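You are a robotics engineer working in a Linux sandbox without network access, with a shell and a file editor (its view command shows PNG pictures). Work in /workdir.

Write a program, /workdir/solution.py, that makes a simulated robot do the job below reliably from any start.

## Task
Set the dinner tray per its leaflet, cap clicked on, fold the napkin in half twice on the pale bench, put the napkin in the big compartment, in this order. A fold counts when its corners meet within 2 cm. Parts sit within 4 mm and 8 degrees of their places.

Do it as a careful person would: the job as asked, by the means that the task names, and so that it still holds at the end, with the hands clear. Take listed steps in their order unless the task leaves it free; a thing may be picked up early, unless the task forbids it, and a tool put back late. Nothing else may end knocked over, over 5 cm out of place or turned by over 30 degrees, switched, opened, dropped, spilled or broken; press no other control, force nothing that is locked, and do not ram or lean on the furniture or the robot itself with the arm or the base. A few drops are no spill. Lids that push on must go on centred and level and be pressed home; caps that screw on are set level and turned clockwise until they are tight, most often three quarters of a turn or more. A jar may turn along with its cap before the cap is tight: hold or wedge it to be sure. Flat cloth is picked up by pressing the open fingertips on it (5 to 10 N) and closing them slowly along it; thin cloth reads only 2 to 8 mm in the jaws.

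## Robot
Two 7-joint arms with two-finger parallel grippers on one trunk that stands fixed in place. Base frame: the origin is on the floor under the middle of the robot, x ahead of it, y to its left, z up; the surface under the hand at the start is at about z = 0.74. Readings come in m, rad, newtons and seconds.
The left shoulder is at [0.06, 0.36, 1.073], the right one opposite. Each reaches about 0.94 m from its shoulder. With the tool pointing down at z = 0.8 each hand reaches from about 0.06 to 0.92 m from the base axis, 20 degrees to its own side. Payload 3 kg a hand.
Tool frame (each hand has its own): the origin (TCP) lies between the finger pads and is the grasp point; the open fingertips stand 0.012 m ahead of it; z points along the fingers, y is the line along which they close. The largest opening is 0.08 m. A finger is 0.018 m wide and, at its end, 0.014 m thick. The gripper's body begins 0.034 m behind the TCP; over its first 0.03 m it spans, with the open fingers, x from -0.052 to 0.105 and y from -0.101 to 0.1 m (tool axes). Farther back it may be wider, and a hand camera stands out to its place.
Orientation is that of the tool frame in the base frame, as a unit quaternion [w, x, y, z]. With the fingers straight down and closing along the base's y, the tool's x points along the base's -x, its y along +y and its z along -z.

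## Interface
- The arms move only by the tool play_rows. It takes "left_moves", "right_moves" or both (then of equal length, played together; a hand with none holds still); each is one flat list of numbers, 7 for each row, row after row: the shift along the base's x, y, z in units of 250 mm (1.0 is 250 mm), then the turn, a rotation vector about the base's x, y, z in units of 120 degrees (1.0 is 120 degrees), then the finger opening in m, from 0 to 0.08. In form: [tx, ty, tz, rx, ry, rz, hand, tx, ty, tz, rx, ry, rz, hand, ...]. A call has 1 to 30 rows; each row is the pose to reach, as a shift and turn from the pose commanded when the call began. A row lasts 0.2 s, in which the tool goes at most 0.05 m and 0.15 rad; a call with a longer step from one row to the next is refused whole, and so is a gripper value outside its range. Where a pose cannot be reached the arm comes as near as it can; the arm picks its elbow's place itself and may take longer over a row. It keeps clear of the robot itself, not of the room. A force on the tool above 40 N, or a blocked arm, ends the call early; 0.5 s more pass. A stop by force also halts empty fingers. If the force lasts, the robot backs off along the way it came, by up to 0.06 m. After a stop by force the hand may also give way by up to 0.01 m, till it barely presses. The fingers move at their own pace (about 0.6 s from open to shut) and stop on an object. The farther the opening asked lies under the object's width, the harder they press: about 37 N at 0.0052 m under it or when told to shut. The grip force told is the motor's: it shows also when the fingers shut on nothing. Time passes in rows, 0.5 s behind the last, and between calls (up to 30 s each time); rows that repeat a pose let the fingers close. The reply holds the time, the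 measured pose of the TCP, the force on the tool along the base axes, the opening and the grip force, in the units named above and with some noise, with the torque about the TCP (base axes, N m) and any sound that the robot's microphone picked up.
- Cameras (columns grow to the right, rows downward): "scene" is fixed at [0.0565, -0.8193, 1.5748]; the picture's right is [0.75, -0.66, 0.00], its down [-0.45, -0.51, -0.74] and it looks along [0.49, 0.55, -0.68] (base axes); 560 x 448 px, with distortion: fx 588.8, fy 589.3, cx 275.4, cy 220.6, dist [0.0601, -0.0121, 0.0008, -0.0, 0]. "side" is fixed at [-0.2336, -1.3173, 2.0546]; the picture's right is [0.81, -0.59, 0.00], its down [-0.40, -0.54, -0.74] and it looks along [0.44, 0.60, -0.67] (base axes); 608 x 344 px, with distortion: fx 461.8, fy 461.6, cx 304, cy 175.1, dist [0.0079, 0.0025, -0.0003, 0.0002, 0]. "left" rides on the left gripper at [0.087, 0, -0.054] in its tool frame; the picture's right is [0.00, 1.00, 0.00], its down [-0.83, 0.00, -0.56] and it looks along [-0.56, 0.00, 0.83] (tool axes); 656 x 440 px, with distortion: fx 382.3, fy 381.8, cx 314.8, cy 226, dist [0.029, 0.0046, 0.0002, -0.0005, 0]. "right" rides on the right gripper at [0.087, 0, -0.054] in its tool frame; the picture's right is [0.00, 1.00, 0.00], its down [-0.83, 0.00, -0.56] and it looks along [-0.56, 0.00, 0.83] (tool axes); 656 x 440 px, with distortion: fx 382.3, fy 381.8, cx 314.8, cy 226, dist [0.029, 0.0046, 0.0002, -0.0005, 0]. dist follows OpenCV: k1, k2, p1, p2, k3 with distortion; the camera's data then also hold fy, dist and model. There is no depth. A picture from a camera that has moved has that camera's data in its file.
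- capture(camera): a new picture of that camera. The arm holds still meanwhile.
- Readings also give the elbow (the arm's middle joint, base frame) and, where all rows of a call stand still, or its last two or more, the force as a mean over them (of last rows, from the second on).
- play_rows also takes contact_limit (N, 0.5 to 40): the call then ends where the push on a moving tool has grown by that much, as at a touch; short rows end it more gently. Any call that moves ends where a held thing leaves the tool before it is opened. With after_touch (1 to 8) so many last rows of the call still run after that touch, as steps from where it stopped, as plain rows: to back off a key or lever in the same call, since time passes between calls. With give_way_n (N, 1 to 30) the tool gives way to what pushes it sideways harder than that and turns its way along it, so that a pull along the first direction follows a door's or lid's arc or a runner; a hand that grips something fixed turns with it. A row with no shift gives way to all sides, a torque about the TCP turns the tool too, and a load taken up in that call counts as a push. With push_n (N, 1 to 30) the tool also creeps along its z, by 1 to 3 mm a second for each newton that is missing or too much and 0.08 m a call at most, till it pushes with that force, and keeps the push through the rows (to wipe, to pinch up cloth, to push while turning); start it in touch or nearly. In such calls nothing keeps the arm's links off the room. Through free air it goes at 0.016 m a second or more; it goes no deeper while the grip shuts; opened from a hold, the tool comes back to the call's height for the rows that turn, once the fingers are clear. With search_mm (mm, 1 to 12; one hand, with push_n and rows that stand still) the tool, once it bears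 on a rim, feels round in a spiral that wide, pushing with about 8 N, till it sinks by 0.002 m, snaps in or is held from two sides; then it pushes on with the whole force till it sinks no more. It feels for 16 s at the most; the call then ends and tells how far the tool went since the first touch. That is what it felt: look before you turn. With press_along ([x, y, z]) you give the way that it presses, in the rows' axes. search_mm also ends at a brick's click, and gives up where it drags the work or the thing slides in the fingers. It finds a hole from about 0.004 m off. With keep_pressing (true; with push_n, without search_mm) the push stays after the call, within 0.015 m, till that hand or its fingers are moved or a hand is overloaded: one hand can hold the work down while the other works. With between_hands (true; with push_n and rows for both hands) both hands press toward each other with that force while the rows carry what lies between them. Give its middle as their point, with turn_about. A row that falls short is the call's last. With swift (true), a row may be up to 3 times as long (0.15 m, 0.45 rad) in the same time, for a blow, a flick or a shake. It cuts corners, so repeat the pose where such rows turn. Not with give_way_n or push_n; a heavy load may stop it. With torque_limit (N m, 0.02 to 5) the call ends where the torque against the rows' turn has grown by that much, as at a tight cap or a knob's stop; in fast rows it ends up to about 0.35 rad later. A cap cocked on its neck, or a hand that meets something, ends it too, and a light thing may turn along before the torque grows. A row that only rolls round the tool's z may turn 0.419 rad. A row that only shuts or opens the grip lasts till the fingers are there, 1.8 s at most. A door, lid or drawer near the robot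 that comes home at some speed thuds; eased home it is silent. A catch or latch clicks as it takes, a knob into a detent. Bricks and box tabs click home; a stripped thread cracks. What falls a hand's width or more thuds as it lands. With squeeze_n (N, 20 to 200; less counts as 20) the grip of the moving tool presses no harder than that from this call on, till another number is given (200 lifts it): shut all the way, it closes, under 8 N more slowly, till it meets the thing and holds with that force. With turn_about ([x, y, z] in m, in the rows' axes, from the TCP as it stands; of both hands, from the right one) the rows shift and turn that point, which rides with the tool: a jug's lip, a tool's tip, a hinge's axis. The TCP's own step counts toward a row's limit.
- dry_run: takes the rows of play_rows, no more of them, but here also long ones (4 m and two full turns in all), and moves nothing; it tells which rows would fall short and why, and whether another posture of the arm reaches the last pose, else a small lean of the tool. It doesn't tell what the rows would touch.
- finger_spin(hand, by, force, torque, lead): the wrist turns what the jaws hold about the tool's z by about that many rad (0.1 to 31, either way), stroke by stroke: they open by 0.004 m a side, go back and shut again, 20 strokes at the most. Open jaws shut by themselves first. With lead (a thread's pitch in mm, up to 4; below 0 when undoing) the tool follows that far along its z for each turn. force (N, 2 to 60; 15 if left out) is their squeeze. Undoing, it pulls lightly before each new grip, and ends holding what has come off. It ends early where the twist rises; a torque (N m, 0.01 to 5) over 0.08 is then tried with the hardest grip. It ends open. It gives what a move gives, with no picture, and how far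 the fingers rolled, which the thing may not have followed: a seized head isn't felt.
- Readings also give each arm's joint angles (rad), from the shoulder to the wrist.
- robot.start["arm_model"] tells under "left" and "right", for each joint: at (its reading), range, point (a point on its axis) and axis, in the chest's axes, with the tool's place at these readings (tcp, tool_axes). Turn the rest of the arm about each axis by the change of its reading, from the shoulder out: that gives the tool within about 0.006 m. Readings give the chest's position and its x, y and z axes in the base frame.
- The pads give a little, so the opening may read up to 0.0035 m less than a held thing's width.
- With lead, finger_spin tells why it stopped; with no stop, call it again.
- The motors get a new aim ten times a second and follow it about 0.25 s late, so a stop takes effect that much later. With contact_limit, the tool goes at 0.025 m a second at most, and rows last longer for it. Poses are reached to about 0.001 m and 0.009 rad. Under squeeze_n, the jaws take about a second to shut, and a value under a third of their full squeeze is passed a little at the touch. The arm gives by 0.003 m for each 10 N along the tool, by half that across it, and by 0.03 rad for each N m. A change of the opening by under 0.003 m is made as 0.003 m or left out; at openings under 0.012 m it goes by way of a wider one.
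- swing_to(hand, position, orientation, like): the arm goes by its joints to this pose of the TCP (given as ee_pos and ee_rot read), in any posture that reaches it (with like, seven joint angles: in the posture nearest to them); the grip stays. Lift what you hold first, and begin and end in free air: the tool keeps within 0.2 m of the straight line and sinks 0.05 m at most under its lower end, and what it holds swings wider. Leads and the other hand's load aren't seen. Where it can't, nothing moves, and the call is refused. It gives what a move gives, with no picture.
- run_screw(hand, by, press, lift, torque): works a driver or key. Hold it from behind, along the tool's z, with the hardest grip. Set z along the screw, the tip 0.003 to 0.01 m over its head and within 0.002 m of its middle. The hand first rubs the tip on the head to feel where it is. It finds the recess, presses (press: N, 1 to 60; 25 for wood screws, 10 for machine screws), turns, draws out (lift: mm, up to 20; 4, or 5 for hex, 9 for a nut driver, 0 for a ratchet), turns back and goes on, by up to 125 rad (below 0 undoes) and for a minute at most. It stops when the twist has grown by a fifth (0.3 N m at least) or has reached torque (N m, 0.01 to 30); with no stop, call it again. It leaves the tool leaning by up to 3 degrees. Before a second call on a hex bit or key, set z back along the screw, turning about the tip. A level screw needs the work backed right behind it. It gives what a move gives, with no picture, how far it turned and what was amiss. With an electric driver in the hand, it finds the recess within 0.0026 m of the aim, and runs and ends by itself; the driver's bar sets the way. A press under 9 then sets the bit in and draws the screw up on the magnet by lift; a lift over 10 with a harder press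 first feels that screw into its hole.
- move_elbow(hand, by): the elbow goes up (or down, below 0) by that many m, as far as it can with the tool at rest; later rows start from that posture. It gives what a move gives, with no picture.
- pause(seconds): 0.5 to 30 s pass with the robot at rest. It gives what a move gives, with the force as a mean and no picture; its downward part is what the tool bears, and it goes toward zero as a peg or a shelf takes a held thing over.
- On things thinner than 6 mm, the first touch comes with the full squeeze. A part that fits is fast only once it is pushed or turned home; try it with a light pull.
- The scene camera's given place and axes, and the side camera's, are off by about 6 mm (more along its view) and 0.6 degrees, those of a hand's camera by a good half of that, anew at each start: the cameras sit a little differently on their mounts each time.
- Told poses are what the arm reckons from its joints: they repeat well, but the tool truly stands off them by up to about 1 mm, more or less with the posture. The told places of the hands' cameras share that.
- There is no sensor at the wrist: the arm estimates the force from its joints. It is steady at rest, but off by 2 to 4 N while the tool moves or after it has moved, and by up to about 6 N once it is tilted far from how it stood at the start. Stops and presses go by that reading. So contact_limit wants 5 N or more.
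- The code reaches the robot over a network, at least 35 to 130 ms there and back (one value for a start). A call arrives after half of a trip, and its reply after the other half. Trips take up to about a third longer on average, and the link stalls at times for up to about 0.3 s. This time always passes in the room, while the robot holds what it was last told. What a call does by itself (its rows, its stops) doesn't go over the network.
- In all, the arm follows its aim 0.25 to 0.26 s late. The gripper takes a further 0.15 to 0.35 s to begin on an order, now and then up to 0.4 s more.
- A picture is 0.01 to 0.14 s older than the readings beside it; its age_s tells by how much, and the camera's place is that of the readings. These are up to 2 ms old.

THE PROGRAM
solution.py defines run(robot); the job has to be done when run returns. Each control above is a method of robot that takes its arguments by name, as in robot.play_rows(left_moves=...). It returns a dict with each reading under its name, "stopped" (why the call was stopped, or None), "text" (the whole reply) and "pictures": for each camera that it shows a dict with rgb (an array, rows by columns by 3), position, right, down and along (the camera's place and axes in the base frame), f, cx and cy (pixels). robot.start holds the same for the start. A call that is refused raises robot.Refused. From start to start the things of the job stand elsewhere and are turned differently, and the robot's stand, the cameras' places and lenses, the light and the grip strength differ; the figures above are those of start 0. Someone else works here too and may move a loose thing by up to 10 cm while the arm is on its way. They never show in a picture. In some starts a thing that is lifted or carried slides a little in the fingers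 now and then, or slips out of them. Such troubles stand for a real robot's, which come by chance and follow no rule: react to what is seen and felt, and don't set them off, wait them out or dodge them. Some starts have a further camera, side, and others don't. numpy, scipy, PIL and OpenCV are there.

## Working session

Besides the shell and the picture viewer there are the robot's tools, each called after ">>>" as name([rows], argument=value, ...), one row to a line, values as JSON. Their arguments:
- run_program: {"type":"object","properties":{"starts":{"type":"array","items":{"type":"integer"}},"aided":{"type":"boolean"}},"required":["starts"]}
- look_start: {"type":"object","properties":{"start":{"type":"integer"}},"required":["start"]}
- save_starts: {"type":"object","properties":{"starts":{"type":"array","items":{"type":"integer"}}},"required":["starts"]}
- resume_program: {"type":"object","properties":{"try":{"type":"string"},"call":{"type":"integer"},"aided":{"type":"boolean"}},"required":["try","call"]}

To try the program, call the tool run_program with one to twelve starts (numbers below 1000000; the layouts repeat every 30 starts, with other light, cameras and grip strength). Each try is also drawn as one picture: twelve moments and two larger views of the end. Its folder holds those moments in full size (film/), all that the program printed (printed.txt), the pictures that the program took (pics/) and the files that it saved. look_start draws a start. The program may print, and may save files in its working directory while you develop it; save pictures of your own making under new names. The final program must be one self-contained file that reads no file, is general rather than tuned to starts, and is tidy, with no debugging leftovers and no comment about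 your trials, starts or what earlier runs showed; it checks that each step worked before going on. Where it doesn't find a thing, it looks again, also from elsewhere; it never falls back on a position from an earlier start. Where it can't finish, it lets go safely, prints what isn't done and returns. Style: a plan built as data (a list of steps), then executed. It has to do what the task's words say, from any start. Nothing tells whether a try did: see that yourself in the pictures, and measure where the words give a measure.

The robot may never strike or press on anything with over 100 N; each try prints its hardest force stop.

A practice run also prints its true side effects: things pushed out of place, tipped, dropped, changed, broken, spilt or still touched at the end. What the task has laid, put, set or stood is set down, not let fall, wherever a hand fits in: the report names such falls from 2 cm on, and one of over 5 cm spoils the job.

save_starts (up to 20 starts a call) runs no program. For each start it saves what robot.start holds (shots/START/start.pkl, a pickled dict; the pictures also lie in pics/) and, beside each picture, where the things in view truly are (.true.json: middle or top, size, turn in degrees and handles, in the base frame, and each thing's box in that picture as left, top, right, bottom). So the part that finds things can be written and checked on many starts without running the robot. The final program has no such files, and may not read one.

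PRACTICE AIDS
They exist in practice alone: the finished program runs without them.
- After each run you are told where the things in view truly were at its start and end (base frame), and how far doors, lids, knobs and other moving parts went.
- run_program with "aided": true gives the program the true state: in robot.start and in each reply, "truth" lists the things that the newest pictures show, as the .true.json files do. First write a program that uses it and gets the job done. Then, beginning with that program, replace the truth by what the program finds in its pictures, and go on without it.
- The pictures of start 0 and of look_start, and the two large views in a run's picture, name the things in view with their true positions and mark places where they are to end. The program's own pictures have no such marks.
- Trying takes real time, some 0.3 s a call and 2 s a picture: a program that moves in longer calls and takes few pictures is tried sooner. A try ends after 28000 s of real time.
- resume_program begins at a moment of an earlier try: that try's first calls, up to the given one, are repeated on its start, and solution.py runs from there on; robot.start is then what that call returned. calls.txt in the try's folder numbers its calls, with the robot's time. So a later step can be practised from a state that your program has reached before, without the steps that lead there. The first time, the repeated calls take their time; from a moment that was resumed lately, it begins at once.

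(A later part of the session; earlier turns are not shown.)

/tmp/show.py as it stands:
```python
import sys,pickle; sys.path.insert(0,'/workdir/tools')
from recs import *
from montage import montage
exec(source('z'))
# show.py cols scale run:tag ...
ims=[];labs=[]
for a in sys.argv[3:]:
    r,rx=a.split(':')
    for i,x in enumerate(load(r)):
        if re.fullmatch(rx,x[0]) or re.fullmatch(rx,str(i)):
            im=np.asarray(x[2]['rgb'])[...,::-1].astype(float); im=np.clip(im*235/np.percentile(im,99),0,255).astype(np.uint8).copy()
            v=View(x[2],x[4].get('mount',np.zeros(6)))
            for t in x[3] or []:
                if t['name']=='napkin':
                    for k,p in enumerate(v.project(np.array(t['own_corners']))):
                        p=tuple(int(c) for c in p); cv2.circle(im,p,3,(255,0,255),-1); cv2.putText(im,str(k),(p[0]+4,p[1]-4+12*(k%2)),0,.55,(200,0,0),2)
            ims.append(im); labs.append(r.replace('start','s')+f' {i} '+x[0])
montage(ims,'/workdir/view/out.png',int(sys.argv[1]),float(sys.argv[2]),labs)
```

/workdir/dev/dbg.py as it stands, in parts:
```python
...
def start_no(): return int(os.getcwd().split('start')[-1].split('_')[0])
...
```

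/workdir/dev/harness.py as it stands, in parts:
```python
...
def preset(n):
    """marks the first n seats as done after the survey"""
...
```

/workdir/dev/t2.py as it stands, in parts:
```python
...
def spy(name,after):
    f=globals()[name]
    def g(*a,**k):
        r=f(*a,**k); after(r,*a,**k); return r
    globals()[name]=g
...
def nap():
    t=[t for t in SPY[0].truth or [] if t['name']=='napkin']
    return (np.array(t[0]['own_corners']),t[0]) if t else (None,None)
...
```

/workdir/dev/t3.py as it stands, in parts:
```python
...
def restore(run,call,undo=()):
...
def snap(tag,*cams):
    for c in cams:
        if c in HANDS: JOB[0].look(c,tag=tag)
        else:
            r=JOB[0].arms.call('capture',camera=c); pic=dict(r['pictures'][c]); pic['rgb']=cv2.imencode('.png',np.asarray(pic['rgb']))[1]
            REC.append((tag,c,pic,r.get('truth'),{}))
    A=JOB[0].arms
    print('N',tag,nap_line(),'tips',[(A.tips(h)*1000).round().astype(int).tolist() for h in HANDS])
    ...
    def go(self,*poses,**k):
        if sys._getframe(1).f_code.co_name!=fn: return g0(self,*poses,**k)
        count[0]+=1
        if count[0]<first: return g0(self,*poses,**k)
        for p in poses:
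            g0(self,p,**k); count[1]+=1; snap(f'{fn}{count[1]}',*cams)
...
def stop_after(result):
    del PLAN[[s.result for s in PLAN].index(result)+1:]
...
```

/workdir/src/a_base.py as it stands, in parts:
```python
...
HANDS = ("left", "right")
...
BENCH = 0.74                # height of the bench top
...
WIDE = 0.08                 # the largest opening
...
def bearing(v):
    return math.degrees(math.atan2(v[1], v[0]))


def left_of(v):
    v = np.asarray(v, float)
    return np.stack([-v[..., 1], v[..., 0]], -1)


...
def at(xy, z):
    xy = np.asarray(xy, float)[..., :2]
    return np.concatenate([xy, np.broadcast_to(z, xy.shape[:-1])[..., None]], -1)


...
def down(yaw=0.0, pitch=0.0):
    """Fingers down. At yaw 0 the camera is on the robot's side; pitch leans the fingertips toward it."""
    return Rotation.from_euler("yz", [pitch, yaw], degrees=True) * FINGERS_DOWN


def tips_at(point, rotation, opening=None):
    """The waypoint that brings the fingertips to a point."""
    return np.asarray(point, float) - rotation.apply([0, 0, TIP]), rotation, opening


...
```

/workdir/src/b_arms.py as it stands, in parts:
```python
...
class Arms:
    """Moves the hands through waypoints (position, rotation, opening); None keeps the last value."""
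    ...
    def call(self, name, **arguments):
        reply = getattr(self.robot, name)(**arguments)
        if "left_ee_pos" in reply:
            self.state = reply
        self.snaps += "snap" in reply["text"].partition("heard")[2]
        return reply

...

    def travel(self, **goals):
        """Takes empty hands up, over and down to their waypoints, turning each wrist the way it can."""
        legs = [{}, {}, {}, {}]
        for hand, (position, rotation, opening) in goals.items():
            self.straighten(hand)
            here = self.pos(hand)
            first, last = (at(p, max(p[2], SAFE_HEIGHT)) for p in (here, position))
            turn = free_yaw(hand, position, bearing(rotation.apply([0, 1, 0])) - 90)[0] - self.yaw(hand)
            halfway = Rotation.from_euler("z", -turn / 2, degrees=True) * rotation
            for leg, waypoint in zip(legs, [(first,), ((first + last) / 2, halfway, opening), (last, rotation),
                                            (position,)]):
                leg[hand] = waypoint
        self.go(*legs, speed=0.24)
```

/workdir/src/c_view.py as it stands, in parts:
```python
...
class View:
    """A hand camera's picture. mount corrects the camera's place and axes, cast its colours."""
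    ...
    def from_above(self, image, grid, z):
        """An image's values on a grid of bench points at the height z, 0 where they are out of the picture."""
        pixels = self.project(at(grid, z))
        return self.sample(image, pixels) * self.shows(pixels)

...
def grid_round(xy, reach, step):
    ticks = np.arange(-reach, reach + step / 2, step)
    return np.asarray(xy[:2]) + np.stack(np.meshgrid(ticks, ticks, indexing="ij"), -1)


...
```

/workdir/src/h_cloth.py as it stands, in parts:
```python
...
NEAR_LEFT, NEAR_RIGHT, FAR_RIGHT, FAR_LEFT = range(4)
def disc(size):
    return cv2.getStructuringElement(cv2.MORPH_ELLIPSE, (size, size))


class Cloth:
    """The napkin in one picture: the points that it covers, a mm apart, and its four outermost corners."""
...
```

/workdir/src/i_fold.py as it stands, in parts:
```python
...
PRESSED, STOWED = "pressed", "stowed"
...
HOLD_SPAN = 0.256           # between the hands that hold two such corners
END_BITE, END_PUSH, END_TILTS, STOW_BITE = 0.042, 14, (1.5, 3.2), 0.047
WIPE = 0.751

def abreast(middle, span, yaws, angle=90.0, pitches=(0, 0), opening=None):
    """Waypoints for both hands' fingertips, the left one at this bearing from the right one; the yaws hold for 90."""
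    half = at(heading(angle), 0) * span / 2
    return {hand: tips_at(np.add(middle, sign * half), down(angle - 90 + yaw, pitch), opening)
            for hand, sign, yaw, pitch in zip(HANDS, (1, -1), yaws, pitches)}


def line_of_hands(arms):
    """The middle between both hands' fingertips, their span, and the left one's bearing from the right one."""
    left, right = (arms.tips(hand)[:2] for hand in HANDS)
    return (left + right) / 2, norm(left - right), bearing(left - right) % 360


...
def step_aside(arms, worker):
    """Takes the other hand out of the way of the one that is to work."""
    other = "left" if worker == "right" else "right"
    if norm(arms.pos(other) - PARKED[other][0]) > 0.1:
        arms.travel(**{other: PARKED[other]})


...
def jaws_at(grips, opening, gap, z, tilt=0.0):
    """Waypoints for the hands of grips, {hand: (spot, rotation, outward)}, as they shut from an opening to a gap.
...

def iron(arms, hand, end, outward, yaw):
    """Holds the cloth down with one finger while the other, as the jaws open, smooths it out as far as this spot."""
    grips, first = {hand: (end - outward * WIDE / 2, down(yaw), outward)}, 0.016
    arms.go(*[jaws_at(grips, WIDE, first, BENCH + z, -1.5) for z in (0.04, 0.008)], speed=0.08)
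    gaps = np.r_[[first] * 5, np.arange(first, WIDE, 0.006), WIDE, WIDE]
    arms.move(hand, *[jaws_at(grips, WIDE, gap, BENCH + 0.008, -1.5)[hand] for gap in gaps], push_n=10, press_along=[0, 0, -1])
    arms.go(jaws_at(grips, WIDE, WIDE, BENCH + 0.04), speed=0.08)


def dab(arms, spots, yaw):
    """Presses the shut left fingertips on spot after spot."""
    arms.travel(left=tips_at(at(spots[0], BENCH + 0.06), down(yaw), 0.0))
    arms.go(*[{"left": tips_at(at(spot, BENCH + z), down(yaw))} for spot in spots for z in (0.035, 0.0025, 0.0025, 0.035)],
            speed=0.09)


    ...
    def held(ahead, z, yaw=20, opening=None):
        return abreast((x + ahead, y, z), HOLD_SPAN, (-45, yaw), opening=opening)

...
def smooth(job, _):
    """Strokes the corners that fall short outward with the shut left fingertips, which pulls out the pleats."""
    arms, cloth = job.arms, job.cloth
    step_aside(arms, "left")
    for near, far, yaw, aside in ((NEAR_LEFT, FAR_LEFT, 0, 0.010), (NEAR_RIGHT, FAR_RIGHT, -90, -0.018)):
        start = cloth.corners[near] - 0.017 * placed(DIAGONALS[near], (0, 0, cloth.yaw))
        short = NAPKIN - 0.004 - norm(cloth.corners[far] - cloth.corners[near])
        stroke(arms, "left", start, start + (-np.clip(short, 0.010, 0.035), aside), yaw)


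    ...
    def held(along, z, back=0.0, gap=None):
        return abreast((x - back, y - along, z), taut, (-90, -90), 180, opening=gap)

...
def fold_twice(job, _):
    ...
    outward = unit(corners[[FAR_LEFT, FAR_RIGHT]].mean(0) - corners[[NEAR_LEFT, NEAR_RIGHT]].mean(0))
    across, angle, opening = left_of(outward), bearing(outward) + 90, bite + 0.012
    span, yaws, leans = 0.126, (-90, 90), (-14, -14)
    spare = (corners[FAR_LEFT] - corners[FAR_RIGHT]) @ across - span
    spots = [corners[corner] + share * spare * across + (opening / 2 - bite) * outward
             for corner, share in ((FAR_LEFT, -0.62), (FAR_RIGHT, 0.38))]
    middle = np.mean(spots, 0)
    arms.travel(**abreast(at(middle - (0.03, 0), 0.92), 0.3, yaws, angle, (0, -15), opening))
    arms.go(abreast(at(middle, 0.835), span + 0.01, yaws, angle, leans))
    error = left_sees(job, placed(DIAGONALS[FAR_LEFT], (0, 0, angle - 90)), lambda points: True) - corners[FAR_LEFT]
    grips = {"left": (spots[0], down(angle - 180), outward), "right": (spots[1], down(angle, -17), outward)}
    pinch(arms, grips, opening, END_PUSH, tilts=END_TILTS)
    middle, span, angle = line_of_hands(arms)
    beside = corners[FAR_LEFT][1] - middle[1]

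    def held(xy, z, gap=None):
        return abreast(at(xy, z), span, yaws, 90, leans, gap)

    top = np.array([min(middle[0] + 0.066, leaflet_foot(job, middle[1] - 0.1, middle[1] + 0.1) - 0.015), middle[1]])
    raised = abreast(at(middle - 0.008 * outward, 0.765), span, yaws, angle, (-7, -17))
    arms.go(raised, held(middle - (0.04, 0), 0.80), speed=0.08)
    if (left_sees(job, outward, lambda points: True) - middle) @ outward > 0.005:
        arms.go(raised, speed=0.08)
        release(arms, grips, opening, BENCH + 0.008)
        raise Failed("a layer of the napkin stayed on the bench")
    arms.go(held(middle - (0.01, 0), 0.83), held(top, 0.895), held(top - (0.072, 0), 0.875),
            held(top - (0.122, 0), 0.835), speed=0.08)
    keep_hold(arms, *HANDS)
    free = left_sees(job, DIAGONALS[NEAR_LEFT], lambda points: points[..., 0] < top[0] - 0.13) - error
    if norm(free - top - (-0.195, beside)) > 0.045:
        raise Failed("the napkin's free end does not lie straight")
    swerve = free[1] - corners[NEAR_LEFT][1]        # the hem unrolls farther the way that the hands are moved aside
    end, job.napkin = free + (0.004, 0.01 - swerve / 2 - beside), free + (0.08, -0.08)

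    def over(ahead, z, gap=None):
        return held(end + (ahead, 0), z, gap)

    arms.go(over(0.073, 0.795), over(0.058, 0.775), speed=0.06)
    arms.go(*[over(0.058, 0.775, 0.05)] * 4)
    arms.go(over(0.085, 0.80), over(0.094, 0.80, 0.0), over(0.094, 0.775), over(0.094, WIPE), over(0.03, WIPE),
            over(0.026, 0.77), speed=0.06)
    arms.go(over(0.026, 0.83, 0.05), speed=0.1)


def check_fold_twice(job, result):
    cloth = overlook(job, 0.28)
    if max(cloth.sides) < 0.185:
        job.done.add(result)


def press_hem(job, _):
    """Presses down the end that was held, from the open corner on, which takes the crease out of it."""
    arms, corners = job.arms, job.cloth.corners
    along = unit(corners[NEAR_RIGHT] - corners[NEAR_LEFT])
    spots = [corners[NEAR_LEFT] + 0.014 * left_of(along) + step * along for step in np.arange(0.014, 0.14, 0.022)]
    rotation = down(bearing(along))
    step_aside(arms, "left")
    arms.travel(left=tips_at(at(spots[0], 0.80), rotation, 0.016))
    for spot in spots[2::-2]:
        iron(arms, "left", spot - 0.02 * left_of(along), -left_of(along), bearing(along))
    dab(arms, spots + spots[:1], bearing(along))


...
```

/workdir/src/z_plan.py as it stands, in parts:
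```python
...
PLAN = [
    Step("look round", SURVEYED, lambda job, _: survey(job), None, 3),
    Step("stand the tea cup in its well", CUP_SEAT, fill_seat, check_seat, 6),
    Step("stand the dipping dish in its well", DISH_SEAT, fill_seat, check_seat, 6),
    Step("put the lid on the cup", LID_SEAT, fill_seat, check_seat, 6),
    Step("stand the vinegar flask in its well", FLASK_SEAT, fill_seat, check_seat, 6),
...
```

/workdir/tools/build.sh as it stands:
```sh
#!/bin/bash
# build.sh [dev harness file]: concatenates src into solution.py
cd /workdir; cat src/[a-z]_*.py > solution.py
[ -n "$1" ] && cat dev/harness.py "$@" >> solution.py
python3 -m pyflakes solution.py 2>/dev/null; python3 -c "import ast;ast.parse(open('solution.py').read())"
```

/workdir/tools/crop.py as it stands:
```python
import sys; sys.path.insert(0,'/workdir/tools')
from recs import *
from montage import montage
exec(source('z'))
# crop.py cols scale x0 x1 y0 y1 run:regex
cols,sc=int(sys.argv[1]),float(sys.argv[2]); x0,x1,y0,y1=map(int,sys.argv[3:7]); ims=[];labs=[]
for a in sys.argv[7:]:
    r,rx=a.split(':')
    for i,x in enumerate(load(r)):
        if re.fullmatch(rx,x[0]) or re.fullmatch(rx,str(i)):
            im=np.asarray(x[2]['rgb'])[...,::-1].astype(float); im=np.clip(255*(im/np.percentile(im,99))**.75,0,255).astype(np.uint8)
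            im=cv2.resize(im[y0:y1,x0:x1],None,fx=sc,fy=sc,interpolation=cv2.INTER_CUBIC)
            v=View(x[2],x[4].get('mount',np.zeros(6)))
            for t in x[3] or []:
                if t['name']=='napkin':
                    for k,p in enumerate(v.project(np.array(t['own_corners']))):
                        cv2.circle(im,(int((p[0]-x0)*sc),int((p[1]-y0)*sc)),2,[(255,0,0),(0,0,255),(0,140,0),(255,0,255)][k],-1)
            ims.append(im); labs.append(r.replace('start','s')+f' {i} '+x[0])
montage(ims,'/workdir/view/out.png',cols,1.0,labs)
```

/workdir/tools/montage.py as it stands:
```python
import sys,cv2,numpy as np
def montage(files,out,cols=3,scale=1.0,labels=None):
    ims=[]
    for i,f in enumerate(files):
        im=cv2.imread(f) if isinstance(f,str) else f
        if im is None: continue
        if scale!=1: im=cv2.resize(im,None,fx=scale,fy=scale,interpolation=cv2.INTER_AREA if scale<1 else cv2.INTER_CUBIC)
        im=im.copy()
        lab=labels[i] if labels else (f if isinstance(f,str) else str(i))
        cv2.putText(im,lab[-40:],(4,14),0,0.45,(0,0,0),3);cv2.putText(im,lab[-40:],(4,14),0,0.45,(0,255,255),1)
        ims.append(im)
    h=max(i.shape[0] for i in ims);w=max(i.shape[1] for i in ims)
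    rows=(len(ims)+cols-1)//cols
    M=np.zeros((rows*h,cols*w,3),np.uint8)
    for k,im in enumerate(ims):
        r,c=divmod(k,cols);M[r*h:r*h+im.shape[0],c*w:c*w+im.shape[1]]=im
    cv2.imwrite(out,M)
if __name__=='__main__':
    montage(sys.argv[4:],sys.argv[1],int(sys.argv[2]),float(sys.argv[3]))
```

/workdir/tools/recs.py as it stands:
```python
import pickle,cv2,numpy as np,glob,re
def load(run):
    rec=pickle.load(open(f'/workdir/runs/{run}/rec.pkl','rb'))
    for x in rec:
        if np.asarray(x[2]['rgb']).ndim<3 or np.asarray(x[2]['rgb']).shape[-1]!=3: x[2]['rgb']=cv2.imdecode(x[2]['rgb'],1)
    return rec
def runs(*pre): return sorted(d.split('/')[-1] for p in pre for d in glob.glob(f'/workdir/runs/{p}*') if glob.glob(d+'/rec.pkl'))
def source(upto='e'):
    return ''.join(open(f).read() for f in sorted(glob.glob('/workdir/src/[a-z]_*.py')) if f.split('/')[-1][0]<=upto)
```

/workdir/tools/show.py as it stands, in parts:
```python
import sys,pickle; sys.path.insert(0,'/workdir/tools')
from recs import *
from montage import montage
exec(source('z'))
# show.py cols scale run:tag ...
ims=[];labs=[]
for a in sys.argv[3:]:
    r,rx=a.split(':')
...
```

```bash
cd /workdir; for r in 110_start38 109_start36 109_start39 110_start37; do echo $r; grep "STEP fold it in half again\|capture" runs/$r/log.txt | grep -A5 "fold_twice call" | cut -c1-70 | head -5; done; sed -n '/released/,+1p' runs/110_start38/log.txt | head -3; grep -n "^ *8[0-9]\|^ *9[0-9]" runs/110_start38/calls.txt | cut -c1-100 | head -20; cat dev/harness.py | sed -n 1,25p
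```

```text
110_start38
STEP fold it in half again fold_twice call 84
  #87 capture {'camera': 'left'} rt=1.4
  #93 capture {'camera': 'left'} rt=3.3
  #95 capture {'camera': 'left'} rt=2.1
  #98 capture {'camera': 'left'} rt=1.5
109_start36
STEP fold it in half again fold_twice call 83
  #86 capture {'camera': 'left'} rt=1.5
  #92 capture {'camera': 'left'} rt=1.5
  #94 capture {'camera': 'left'} rt=1.4
STEP fold it in half again check_fold_twice call 98
109_start39
STEP fold it in half again fold_twice call 87
  #90 capture {'camera': 'left'} rt=1.7
  #96 capture {'camera': 'left'} rt=1.7
  #98 capture {'camera': 'left'} rt=1.4
STEP fold it in half again check_fold_twice call 102
110_start37
STEP fold it in half again fold_twice call 80
  #83 capture {'camera': 'left'} rt=1.7
  #89 capture {'camera': 'left'} rt=1.8
  #91 capture {'camera': 'left'} rt=3.2
  #94 capture {'camera': 'left'} rt=1.7
LOOK 21 released left
N released [[474,-49,747],[485,-59,746],[555,-66,745],[571,-64,758]] open 0.23 d01 15 d23 21 d03 99 d12 70 d02 83 d13 87 tips [[533, -75, 775], [534, -201, 775]]
80:80 176.2 s play_rows
81:81 178.6 s play_rows
82:82 178.6 s capture
83:83 180.2 s play_rows
84:84 180.3 s capture
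85:85 184.6 s play_rows
86:86 186.0 s play_rows
87:87 186.1 s capture
88:88 188.3 s play_rows
89:89 189.2 s play_rows
90:90 193.8 s play_rows
91:91 194.7 s play_rows
92:92 196.6 s play_rows
93:93 196.6 s capture
94:94 201.4 s play_rows
95:95 201.4 s capture
96:96 203.6 s play_rows
97:97 205.0 s play_rows
98:98 205.0 s capture
99:99 209.4 s play_rows

# ================= dev harness
import sys,pickle,time,os,traceback
sys.path.insert(0,'/workdir/dev')
from dbg import Spy, quiet, start_no
REC=[]; SPY=[None]
def truth(name):
    return [t for t in SPY[0].truth or [] if t['name']==name]
_look=Job.look
def _rec_look(self,hand,waypoint=None,tag=None):
    v=_look(self,hand,waypoint); r=SPY[0]; f=sys._getframe(1)
    tag=tag or f.f_code.co_name
    pic=dict(r.pic['pictures'][hand]); pic['rgb']=cv2.imencode('.png',np.asarray(pic['rgb']))[1]
    REC.append((tag,hand,pic,r.pic.get('truth'),dict({k:v for k,v in r.last.items() if k.startswith(('left','right'))},call=r.n,mount=self.mount[hand],cast=self.cast[hand])))
    print('LOOK',len(REC)-1,tag,hand)
    v.truth=r.pic.get('truth'); v.index=len(REC)-1
    return v
Job.look=_rec_look
def harness(body):
    def run(robot):
        quiet(); SPY[0]=Spy(robot)
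        try: body(SPY[0])
        except Exception: print(traceback.format_exc())
        finally: pickle.dump(REC,open('rec.pkl','wb'))
    return run
```

```bash
cd /workdir; cat > dev/x.py <<'E'
RUNS={38:('110_start38',94),36:('109_start36',93),39:('109_start39',97),37:('110_start37',90)}
_run=run
def finish(job,_):
    arms=job.arms; snap('held','left'); C,_=nap(); free=C[0,:2]; corners=job.cloth.corners
    middle,span,angle=line_of_hands(arms); beside=corners[FAR_LEFT][1]-middle[1]
    swerve=free[1]-corners[NEAR_LEFT][1]; longer=max(free[0]-middle[0]+0.077,0); print('V longer',longer)
    end,job.napkin=free+(0.004+longer,0.01-swerve/2-beside),free+(0.08,-0.08)
    def over(ahead,z,gap=None): return abreast(at(end+(ahead,0),z),span,(-90,90),90,(-14,-14),gap)
    arms.go(over(.075,.787),over(.056,.764),speed=.06)
    arms.go(*[over(.056,.764,.04)]*4); snap('released','left')
    arms.go(over(.046,.757),over(.008-longer,.756),speed=.06); snap('pushed','left')
    arms.go(over(.008-longer,.78),over(.085,.80),over(.094,.80,0.0),over(.094,.775),over(.094,.751),over(.03-longer,.751),over(.026-longer,.77),speed=.06)
    arms.go(over(.026,.83,.05),speed=.1)
for i,s in enumerate(PLAN):
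    if s.act is fold_twice: PLAN[i]=s._replace(act=finish,tries=1)
stop_after(PRESSED)
restore(*RUNS[start_no()])
E
cat dev/dbg.py | grep -n "def start_no" -A4;  tools/build.sh dev/t2.py dev/t3.py dev/x.py
```

```text
45:def start_no(): return int(os.getcwd().split('start')[-1].split('_')[0])
46-def look_pose(xy,height,yaw=0.0,pitch=D(34),z0=0.74):
47-    R=down(yaw,pitch)
48-    along=R.apply([-0.5626,0,0.8267])
49-    cam=at(xy,z0)-along*height/abs(along[2])
```

>>> resume_program(try="110_start38", call=94, aided=true)

```text
start 38: the program ran to its end; ended at 267 s after 27 calls; force stops 0; side effects: none; picture: runs/111_start38/film.png
truly, at the start (base frame, m): tea cup middle [0.448, 0.187, 0.78], turned -91.0 degrees; dipping dish middle [0.447, 0.105, 0.757], turned -91.0 degrees; vinegar flask middle [0.447, 0.029, 0.779], turned -91.0 degrees; tea cup lid middle [0.526, 0.146, 0.758], turned -91.0 degrees; walnut chopstick middle [0.358, 0.108, 0.759], turned -91.0 degrees; walnut chopstick middle [0.392, 0.108, 0.759], turned -91.0 degrees; flask cap middle [0.525, 0.056, 0.754], turned -91.0 degrees; napkin middle [0.672, 0.265, 0.757], its own corners [[0.613, 0.327, 0.741], [0.594, 0.187, 0.741], [0.751, 0.199, 0.741], [0.734, 0.344, 0.741]], 25% lying open; pale bench top [0.696, -0.25, 0.74], turned -90.0 degrees; big compartment top [0.576, -0.525, 0.745], turned -90.0 degrees; grey prep tray middle [0.45, 0.107, 0.748], turned -91.0 degrees; dinner tray leaflet middle [0.857, -0.216, 0.873], turned -100.0 degrees; bamboo peg middle [0.597, 0.525, 0.791], turned -90.0 degrees; bamboo peg middle [0.553, 0.525, 0.791], turned -90.0 degrees; bamboo peg middle [0.509, 0.525, 0.791], turned -90.0 degrees; chopstick cup middle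 [0.686, 0.548, 0.79], turned -90.0 degrees
truly, at the end (base frame, m): tea cup middle [0.448, 0.187, 0.78], turned -91.0 degrees; dipping dish middle [0.447, 0.105, 0.757], turned -91.0 degrees; vinegar flask middle [0.447, 0.029, 0.779], turned -91.0 degrees; tea cup lid middle [0.526, 0.146, 0.758], turned -91.0 degrees; walnut chopstick middle [0.358, 0.108, 0.759], turned -91.0 degrees; walnut chopstick middle [0.392, 0.108, 0.759], turned -91.0 degrees; flask cap middle [0.525, 0.056, 0.754], turned -91.0 degrees; napkin middle [0.525, -0.132, 0.744], its own corners [[0.456, -0.055, 0.742], [0.467, -0.063, 0.742], [0.431, -0.068, 0.75], [0.429, -0.063, 0.741]], 29% lying open; pale bench top [0.696, -0.25, 0.74], turned -90.0 degrees; big compartment top [0.576, -0.525, 0.745], turned -90.0 degrees; dinner tray leaflet middle [0.857, -0.216, 0.873], turned -100.0 degrees; bamboo peg middle [0.465, 0.525, 0.791], turned -90.0 degrees; bamboo peg middle [0.509, 0.525, 0.791], turned -90.0 degrees; bamboo peg middle [0.465, 0.57, 0.791], turned -90.0 degrees; bamboo peg middle [0.553, 0.525, 0.791], turned -90.0 degrees; bamboo peg middle [0.509, 0.57, 0.791], turned -90.0 degrees
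```

>>> resume_program(try="109_start36", call=93, aided=true)

```text
start 36: the program ran to its end; ended at 291 s after 25 calls; force stops 0; side effects: none; picture: runs/112_start36/film.png
truly, at the start (base frame, m): tea cup middle [0.442, 0.18, 0.78], turned -86.0 degrees; dipping dish middle [0.449, 0.098, 0.757], turned -86.0 degrees; vinegar flask middle [0.455, 0.022, 0.779], turned -86.0 degrees; tea cup lid middle [0.523, 0.146, 0.758], turned -86.0 degrees; walnut chopstick middle [0.36, 0.093, 0.759], turned -86.0 degrees; walnut chopstick middle [0.394, 0.096, 0.759], turned -86.0 degrees; flask cap middle [0.53, 0.056, 0.754], turned -86.0 degrees; napkin middle [0.672, 0.264, 0.757], its own corners [[0.613, 0.327, 0.741], [0.594, 0.187, 0.741], [0.751, 0.198, 0.741], [0.734, 0.344, 0.741]], 25% lying open; pale bench top [0.696, -0.25, 0.74], turned -90.0 degrees; big compartment top [0.576, -0.525, 0.745], turned -90.0 degrees; grey prep tray middle [0.452, 0.1, 0.748], turned -86.0 degrees; dinner tray leaflet middle [0.823, -0.161, 0.873], turned -88.0 degrees; dinner tray middle [0.521, -0.525, 0.748], turned -90.0 degrees; bamboo peg middle [0.509, 0.525, 0.791], turned -90.0 degrees; bamboo peg middle [0.465, 0.525, 0.791], turned -90.0 degrees; bamboo peg middle [0.553, 0.525, 0.791], turned -90.0 degrees
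truly, at the end (base frame, m): tea cup middle [0.442, 0.18, 0.78], turned -86.0 degrees; dipping dish middle [0.449, 0.098, 0.757], turned -86.0 degrees; vinegar flask middle [0.455, 0.022, 0.779], turned -85.0 degrees; tea cup lid middle [0.523, 0.146, 0.758], turned -86.0 degrees; walnut chopstick middle [0.36, 0.093, 0.759], turned -86.0 degrees; walnut chopstick middle [0.394, 0.096, 0.759], turned -86.0 degrees; flask cap middle [0.53, 0.056, 0.754], turned -86.0 degrees; napkin middle [0.506, -0.141, 0.744], its own corners [[0.449, -0.053, 0.741], [0.455, -0.062, 0.741], [0.414, -0.073, 0.75], [0.439, -0.063, 0.744]], 28% lying open; pale bench top [0.696, -0.25, 0.74], turned -90.0 degrees; big compartment top [0.576, -0.525, 0.745], turned -90.0 degrees; dinner tray leaflet middle [0.823, -0.161, 0.873], turned -88.0 degrees; bamboo peg middle [0.465, 0.525, 0.791], turned -90.0 degrees; bamboo peg middle [0.509, 0.525, 0.791], turned -90.0 degrees; bamboo peg middle [0.465, 0.57, 0.791], turned -90.0 degrees; bamboo peg middle [0.553, 0.525, 0.791], turned -90.0 degrees; bamboo peg middle [0.509, 0.57, 0.791], turned -90.0 degrees
```

```bash
cd /workdir; ls -d runs/11[1-9]*; for r in runs/11[1-9]*; do grep "^N \|^V \|Error" $r/log.txt | cut -c1-130; done
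```

```text
runs/111_start38
runs/112_start36
N held [[474,-49,746],[485,-60,746],[552,-86,827],[552,-86,852]] open 0.24 d01 16 d23 25 d03 137 d12 108 d02 118 d13 128 tips [[55
V longer 0
N released [[474,-49,746],[485,-60,746],[532,-65,757],[553,-66,773]] open 0.24 d01 16 d23 26 d03 85 d12 49 d02 61 d13 73 tips [[53
N pushed [[474,-48,744],[484,-58,743],[477,-63,764],[470,-55,752]] open 0.26 d01 14 d23 16 d03 11 d12 23 d02 25 d13 17 tips [[486,
N [[457,-54,744],[468,-62,743],[451,-63,757],[447,-61,743]] open 0.28 d01 14 d23 15 d03 12 d12 22 d02 17 d13 21
N [[457,-54,744],[468,-62,743],[451,-63,757],[447,-61,743]] open 0.28 d01 14 d23 15 d03 12 d12 22 d02 17 d13 21
N [[456,-55,742],[467,-63,742],[431,-68,750],[429,-63,741]] open 0.29 d01 14 d23 10 d03 28 d12 37 d02 29 d13 38
N held [[489,-52,741],[488,-65,742],[546,-110,832],[546,-99,833]] open 0.24 d01 13 d23 11 d03 118 d12 116 d02 122 d13 113 tips [[5
V longer 0.02014530250649764
N released [[489,-53,741],[488,-65,742],[588,-72,754],[587,-68,762]] open 0.23 d01 12 d23 9 d03 101 d12 101 d02 102 d13 101 tips [
N pushed [[486,-53,741],[488,-65,741],[539,-73,748],[533,-66,750]] open 0.23 d01 12 d23 9 d03 50 d12 52 d02 57 d13 46 tips [[501, 
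N [[453,-51,741],[458,-61,742],[488,-62,759],[486,-59,758]] open 0.23 d01 11 d23 4 d03 38 d12 34 d02 41 d13 32
N [[449,-53,741],[455,-62,741],[414,-73,750],[439,-63,744]] open 0.28 d01 11 d23 28 d03 14 d12 43 d02 41 d13 16
```

```bash
cd /workdir; python3 tools/show.py 3 0.6 "111_start38:1|2|3|4" "112_start36:1|2|3|4|5"
```

```text
(no output)
```

View /workdir/view/out.png

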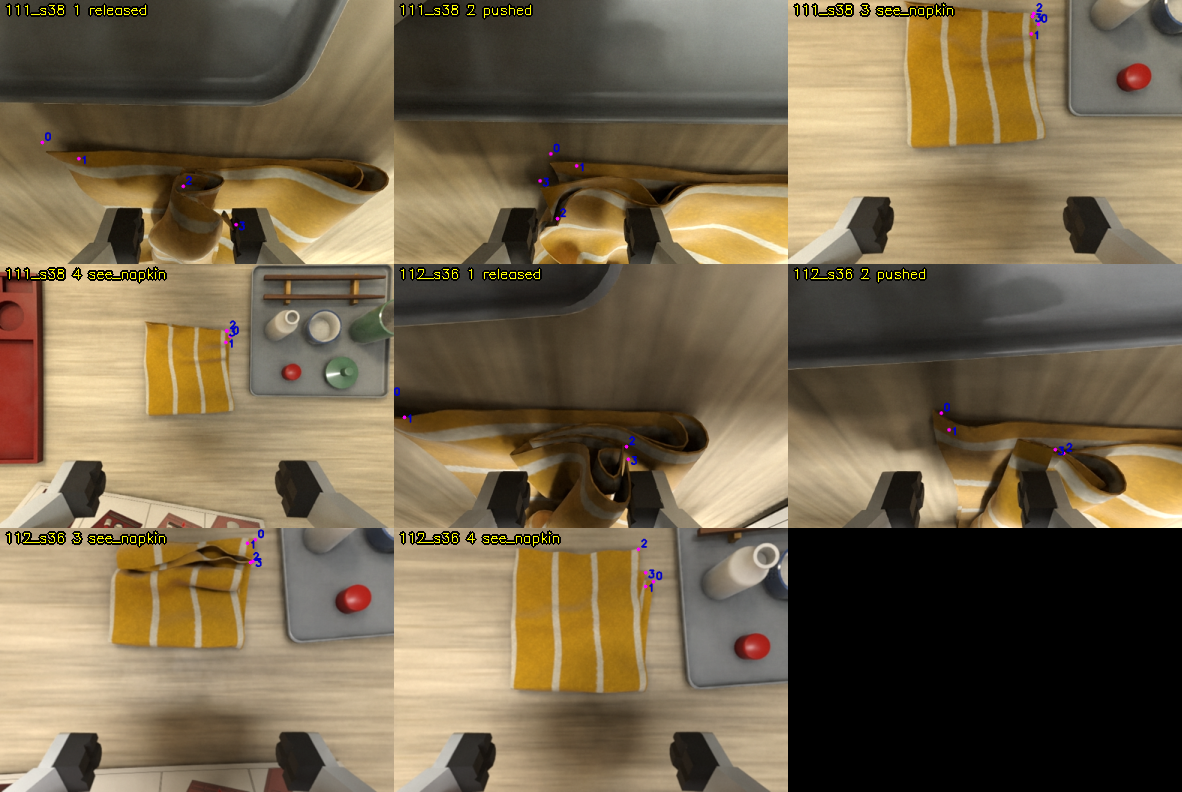

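```bash
cd /workdir; cat > /tmp/cr.py <<'E'
import sys,glob; sys.path.insert(0,'/workdir/tools')
from recs import *
exec(source('z'))
for d in sorted(glob.glob('/workdir/runs/11[012]_*')):
    r=d.split('/')[-1]; R=load(r); out=''
    for i,x in enumerate(R):
        if x[0]=='released':
            v=View(x[2],x[4]['mount'],x[4]['cast'],x[4]['left_opening']); C=np.array([t for t in x[3] if t['name']=='napkin'][0]['own_corners'])
            c=Cloth(v,lambda p:(p[...,1]>C[0,1]-0.035)&(p[...,0]>C[0,0]+.1),0.75) if 0 else None
            g=grid_round(C[0,:2]+(.15,0),.1,.001); y=v.from_above(-v.blue*(v.red>.05)*(v.red<.6),g,.75)>.6
            y=cv2.morphologyEx(np.uint8(y),cv2.MORPH_OPEN,disc(3))>0
            P=g[y]; P=P[(P[:,1]>C[0,1]-.03)&(P[:,1]<C[0,1]+.012)]
            out+=f' crease {1000*(P[:,0].max()-C[0,0]):.0f} hand {1000*(x[4]["left_ee_pos"][0]-C[0,0]):.0f} cam {(v.position*1000).round() if hasattr(v,"position") else ""}'
    fin=[x for x in R if x[0]=='see_napkin']
    L=[l for l in open(d+'/log.txt')]; step='';res=''
    for l in L:
        if l.startswith('STEP'): step=l.split(' call')[0].split()[-1]
        elif l.startswith('N [[') and step=='check_pressed':
            C=np.array(eval(l.split()[1])); res=f'e3 {C[3,0]-C[0,0]} e2 {C[2,0]-C[1,0]}'
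    print(r,out,res)
E
python3 /tmp/cr.py; python3 tools/crop.py 4 0.5 0 656 200 440 $(for s in 32 34 36 37 38 39 41 44 47 50; do echo 110_start$s:released; done)
```

```text
110_start32  crease 163 hand 64 cam  e3 2 e2 0
110_start33  
110_start34  crease 155 hand 60 cam  e3 -5 e2 -6
110_start36  crease 160 hand 58 cam  e3 3 e2 2
110_start37  crease 142 hand 62 cam  e3 -14 e2 -14
110_start38  crease 151 hand 59 cam  e3 65 e2 69
110_start39  crease 150 hand 58 cam  
110_start41  crease 158 hand 62 cam  e3 -10 e2 -11
110_start42  
110_start44  crease 160 hand 61 cam  e3 3 e2 2
110_start47  crease 167 hand 59 cam  e3 -13 e2 -2
110_start50  crease 158 hand 57 cam  e3 1 e2 3
111_start38  crease 153 hand 60 cam  e3 -27 e2 -36
112_start36  crease 137 hand 80 cam  e3 -10 e2 -41
```

View /workdir/view/out.png

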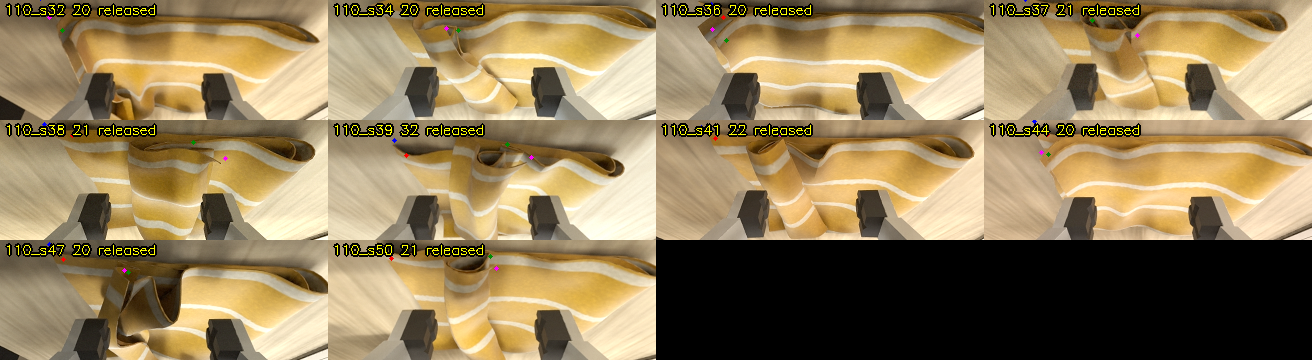

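```bash
cd /workdir
python3 - <<'E'
p='src/i_fold.py'; s=open(p).read()
a=s.index('def iron('); b=s.index('def dab(')
s=s[:a]+'''def iron(arms, grips, depths, first=0.0):
    """Holds the cloth down with one finger while the other, tilted up a little, brushes it outward as the jaws open."""
    def poses(gap, lift=0.0):
        return {hand: jaws_at(grips, WIDE, gap, BENCH + depth + lift + (gap / 2 + 0.014) * math.tan(math.radians(IRON_TILT)),
                              -IRON_TILT)[hand] for hand, depth in zip(grips, depths)}

    arms.go(poses(first, 0.045), poses(first, 0.02), speed=0.1)
    arms.go(*[poses(gap) for gap in np.r_[first, first, np.arange(first + 0.014, WIDE, 0.008), WIDE, WIDE]],
            poses(WIDE, 0.045), speed=0.06)


'''+s[b:]
s=s.replace('0.042, 14, (1.5, 3.2), 0.047\nWIPE = 0.751','0.044, 14, (1.5, 3.2), 0.047\nIRON_TILT = 4')
s=s.replace('''    arms.go(abreast(at(middle, 0.835), span + 0.01, yaws, angle, leans))
''','''    arms.swivel("right", 0.3)
    arms.go(abreast(at(middle, 0.835), span + 0.01, yaws, angle, leans))
''')
s=s.replace('''held(top, 0.895), held(top - (0.072, 0), 0.875),
            held(top - (0.122, 0), 0.835), speed=0.08)''','''held(top, 0.895), held(top - (0.025, 0), 0.842),
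            held(top - (0.072, 0), 0.838), held(top - (0.107, 0), 0.82), speed=0.08)''')
a=s.index('    arms.go(over(0.085, 0.80)'); b=s.index('def check_fold_twice')
s=s[:a]+'''    arms.go(over(0.085, 0.80), speed=0.08)
    for ahead in (0.091, 0.03):
        iron(arms, {hand: (end + (ahead, sign * span / 2), down(yaw, lean), np.array([-1.0, 0.0]))
                    for hand, sign, yaw, lean in zip(HANDS, (1, -1), yaws, leans)}, (0.004, 0.006))
    arms.go(over(0.03, 0.83, 0.05), speed=0.1)


'''+s[b:]
s=s.replace('''    rotation = down(bearing(along))
    step_aside(arms, "left")
    arms.travel(left=tips_at(at(spots[0], 0.80), rotation, 0.016))
    for spot in spots[2::-2]:
        iron(arms, "left", spot - 0.02 * left_of(along), -left_of(along), bearing(along))
''','''    step_aside(arms, "left")
''')
open(p,'w').write(s)
p='src/b_arms.py'; s=open(p).read()
s=s.replace('''    def travel(self''','''    def swivel(self, hand, to):
        """Swings the elbow about the line from shoulder to wrist, till the upper arm's roll is at least this."""
        joints = np.array(self.state[hand + "_joint angles"])
        if joints[2] < to - 0.1:
            with contextlib.suppress(self.robot.Refused):
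                self.call("swing_to", hand=hand, position=self.state[hand + "_ee_pos"],
                          orientation=self.state[hand + "_ee_rot"],
                          like=list(joints + (to - joints[2]) * np.array([-1, 0, 1, 0, -0.6, 0, 0.4])))

    def travel(self''')
open(p,'w').write(s)
E
cat > dev/x.py <<'E'
preset(7)
spy('iron',lambda r,*a: snap('iron','left'))
_g=Arms.go
def _go(self,*poses,**k):
    _g(self,*poses,**k)
    if sys._getframe(1).f_code.co_name=='fold_twice' and len(poses)==4 and not k: snap('released','left')
Arms.go=_go
E
tools/build.sh dev/t2.py dev/t3.py dev/x.py; sed -n '/^def fold_twice/,/^def check_fold_twice/p' src/i_fold.py | tail -22
```

```text
    arms.go(held(middle - (0.01, 0), 0.83), held(top, 0.895), held(top - (0.025, 0), 0.842),
            held(top - (0.072, 0), 0.838), held(top - (0.107, 0), 0.82), speed=0.08)
    keep_hold(arms, *HANDS)
    free = left_sees(job, DIAGONALS[NEAR_LEFT], lambda points: points[..., 0] < top[0] - 0.13) - error
    if norm(free - top - (-0.195, beside)) > 0.045:
        raise Failed("the napkin's free end does not lie straight")
    swerve = free[1] - corners[NEAR_LEFT][1]        # the hem unrolls farther the way that the hands are moved aside
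    end, job.napkin = free + (0.004, 0.01 - swerve / 2 - beside), free + (0.08, -0.08)

    def over(ahead, z, gap=None):
        return held(end + (ahead, 0), z, gap)

    arms.go(over(0.073, 0.795), over(0.058, 0.775), speed=0.06)
    arms.go(*[over(0.058, 0.775, 0.05)] * 4)
    arms.go(over(0.085, 0.80), speed=0.08)
    for ahead in (0.091, 0.03):
        iron(arms, {hand: (end + (ahead, sign * span / 2), down(yaw, lean), np.array([-1.0, 0.0]))
                    for hand, sign, yaw, lean in zip(HANDS, (1, -1), yaws, leans)}, (0.004, 0.006))
    arms.go(over(0.03, 0.83, 0.05), speed=0.1)


def check_fold_twice(job, result):
```

```bash
cd /workdir; python3 - <<'E'
p='src/i_fold.py'; s=open(p).read()
s=s.replace('''    arms.go(poses(first, 0.045), poses(first, 0.02), speed=0.1)
    arms.go(*[poses(gap) for gap in np.r_[first, first, np''','''    arms.go(*[poses(first, 0.045)] * 3, speed=0.1)
    arms.go(*[poses(gap) for gap in np.r_[first, first, np''')
open(p,'w').write(s)
E
tools/build.sh dev/t2.py dev/t3.py dev/x.py
```

```text
(no output)
```

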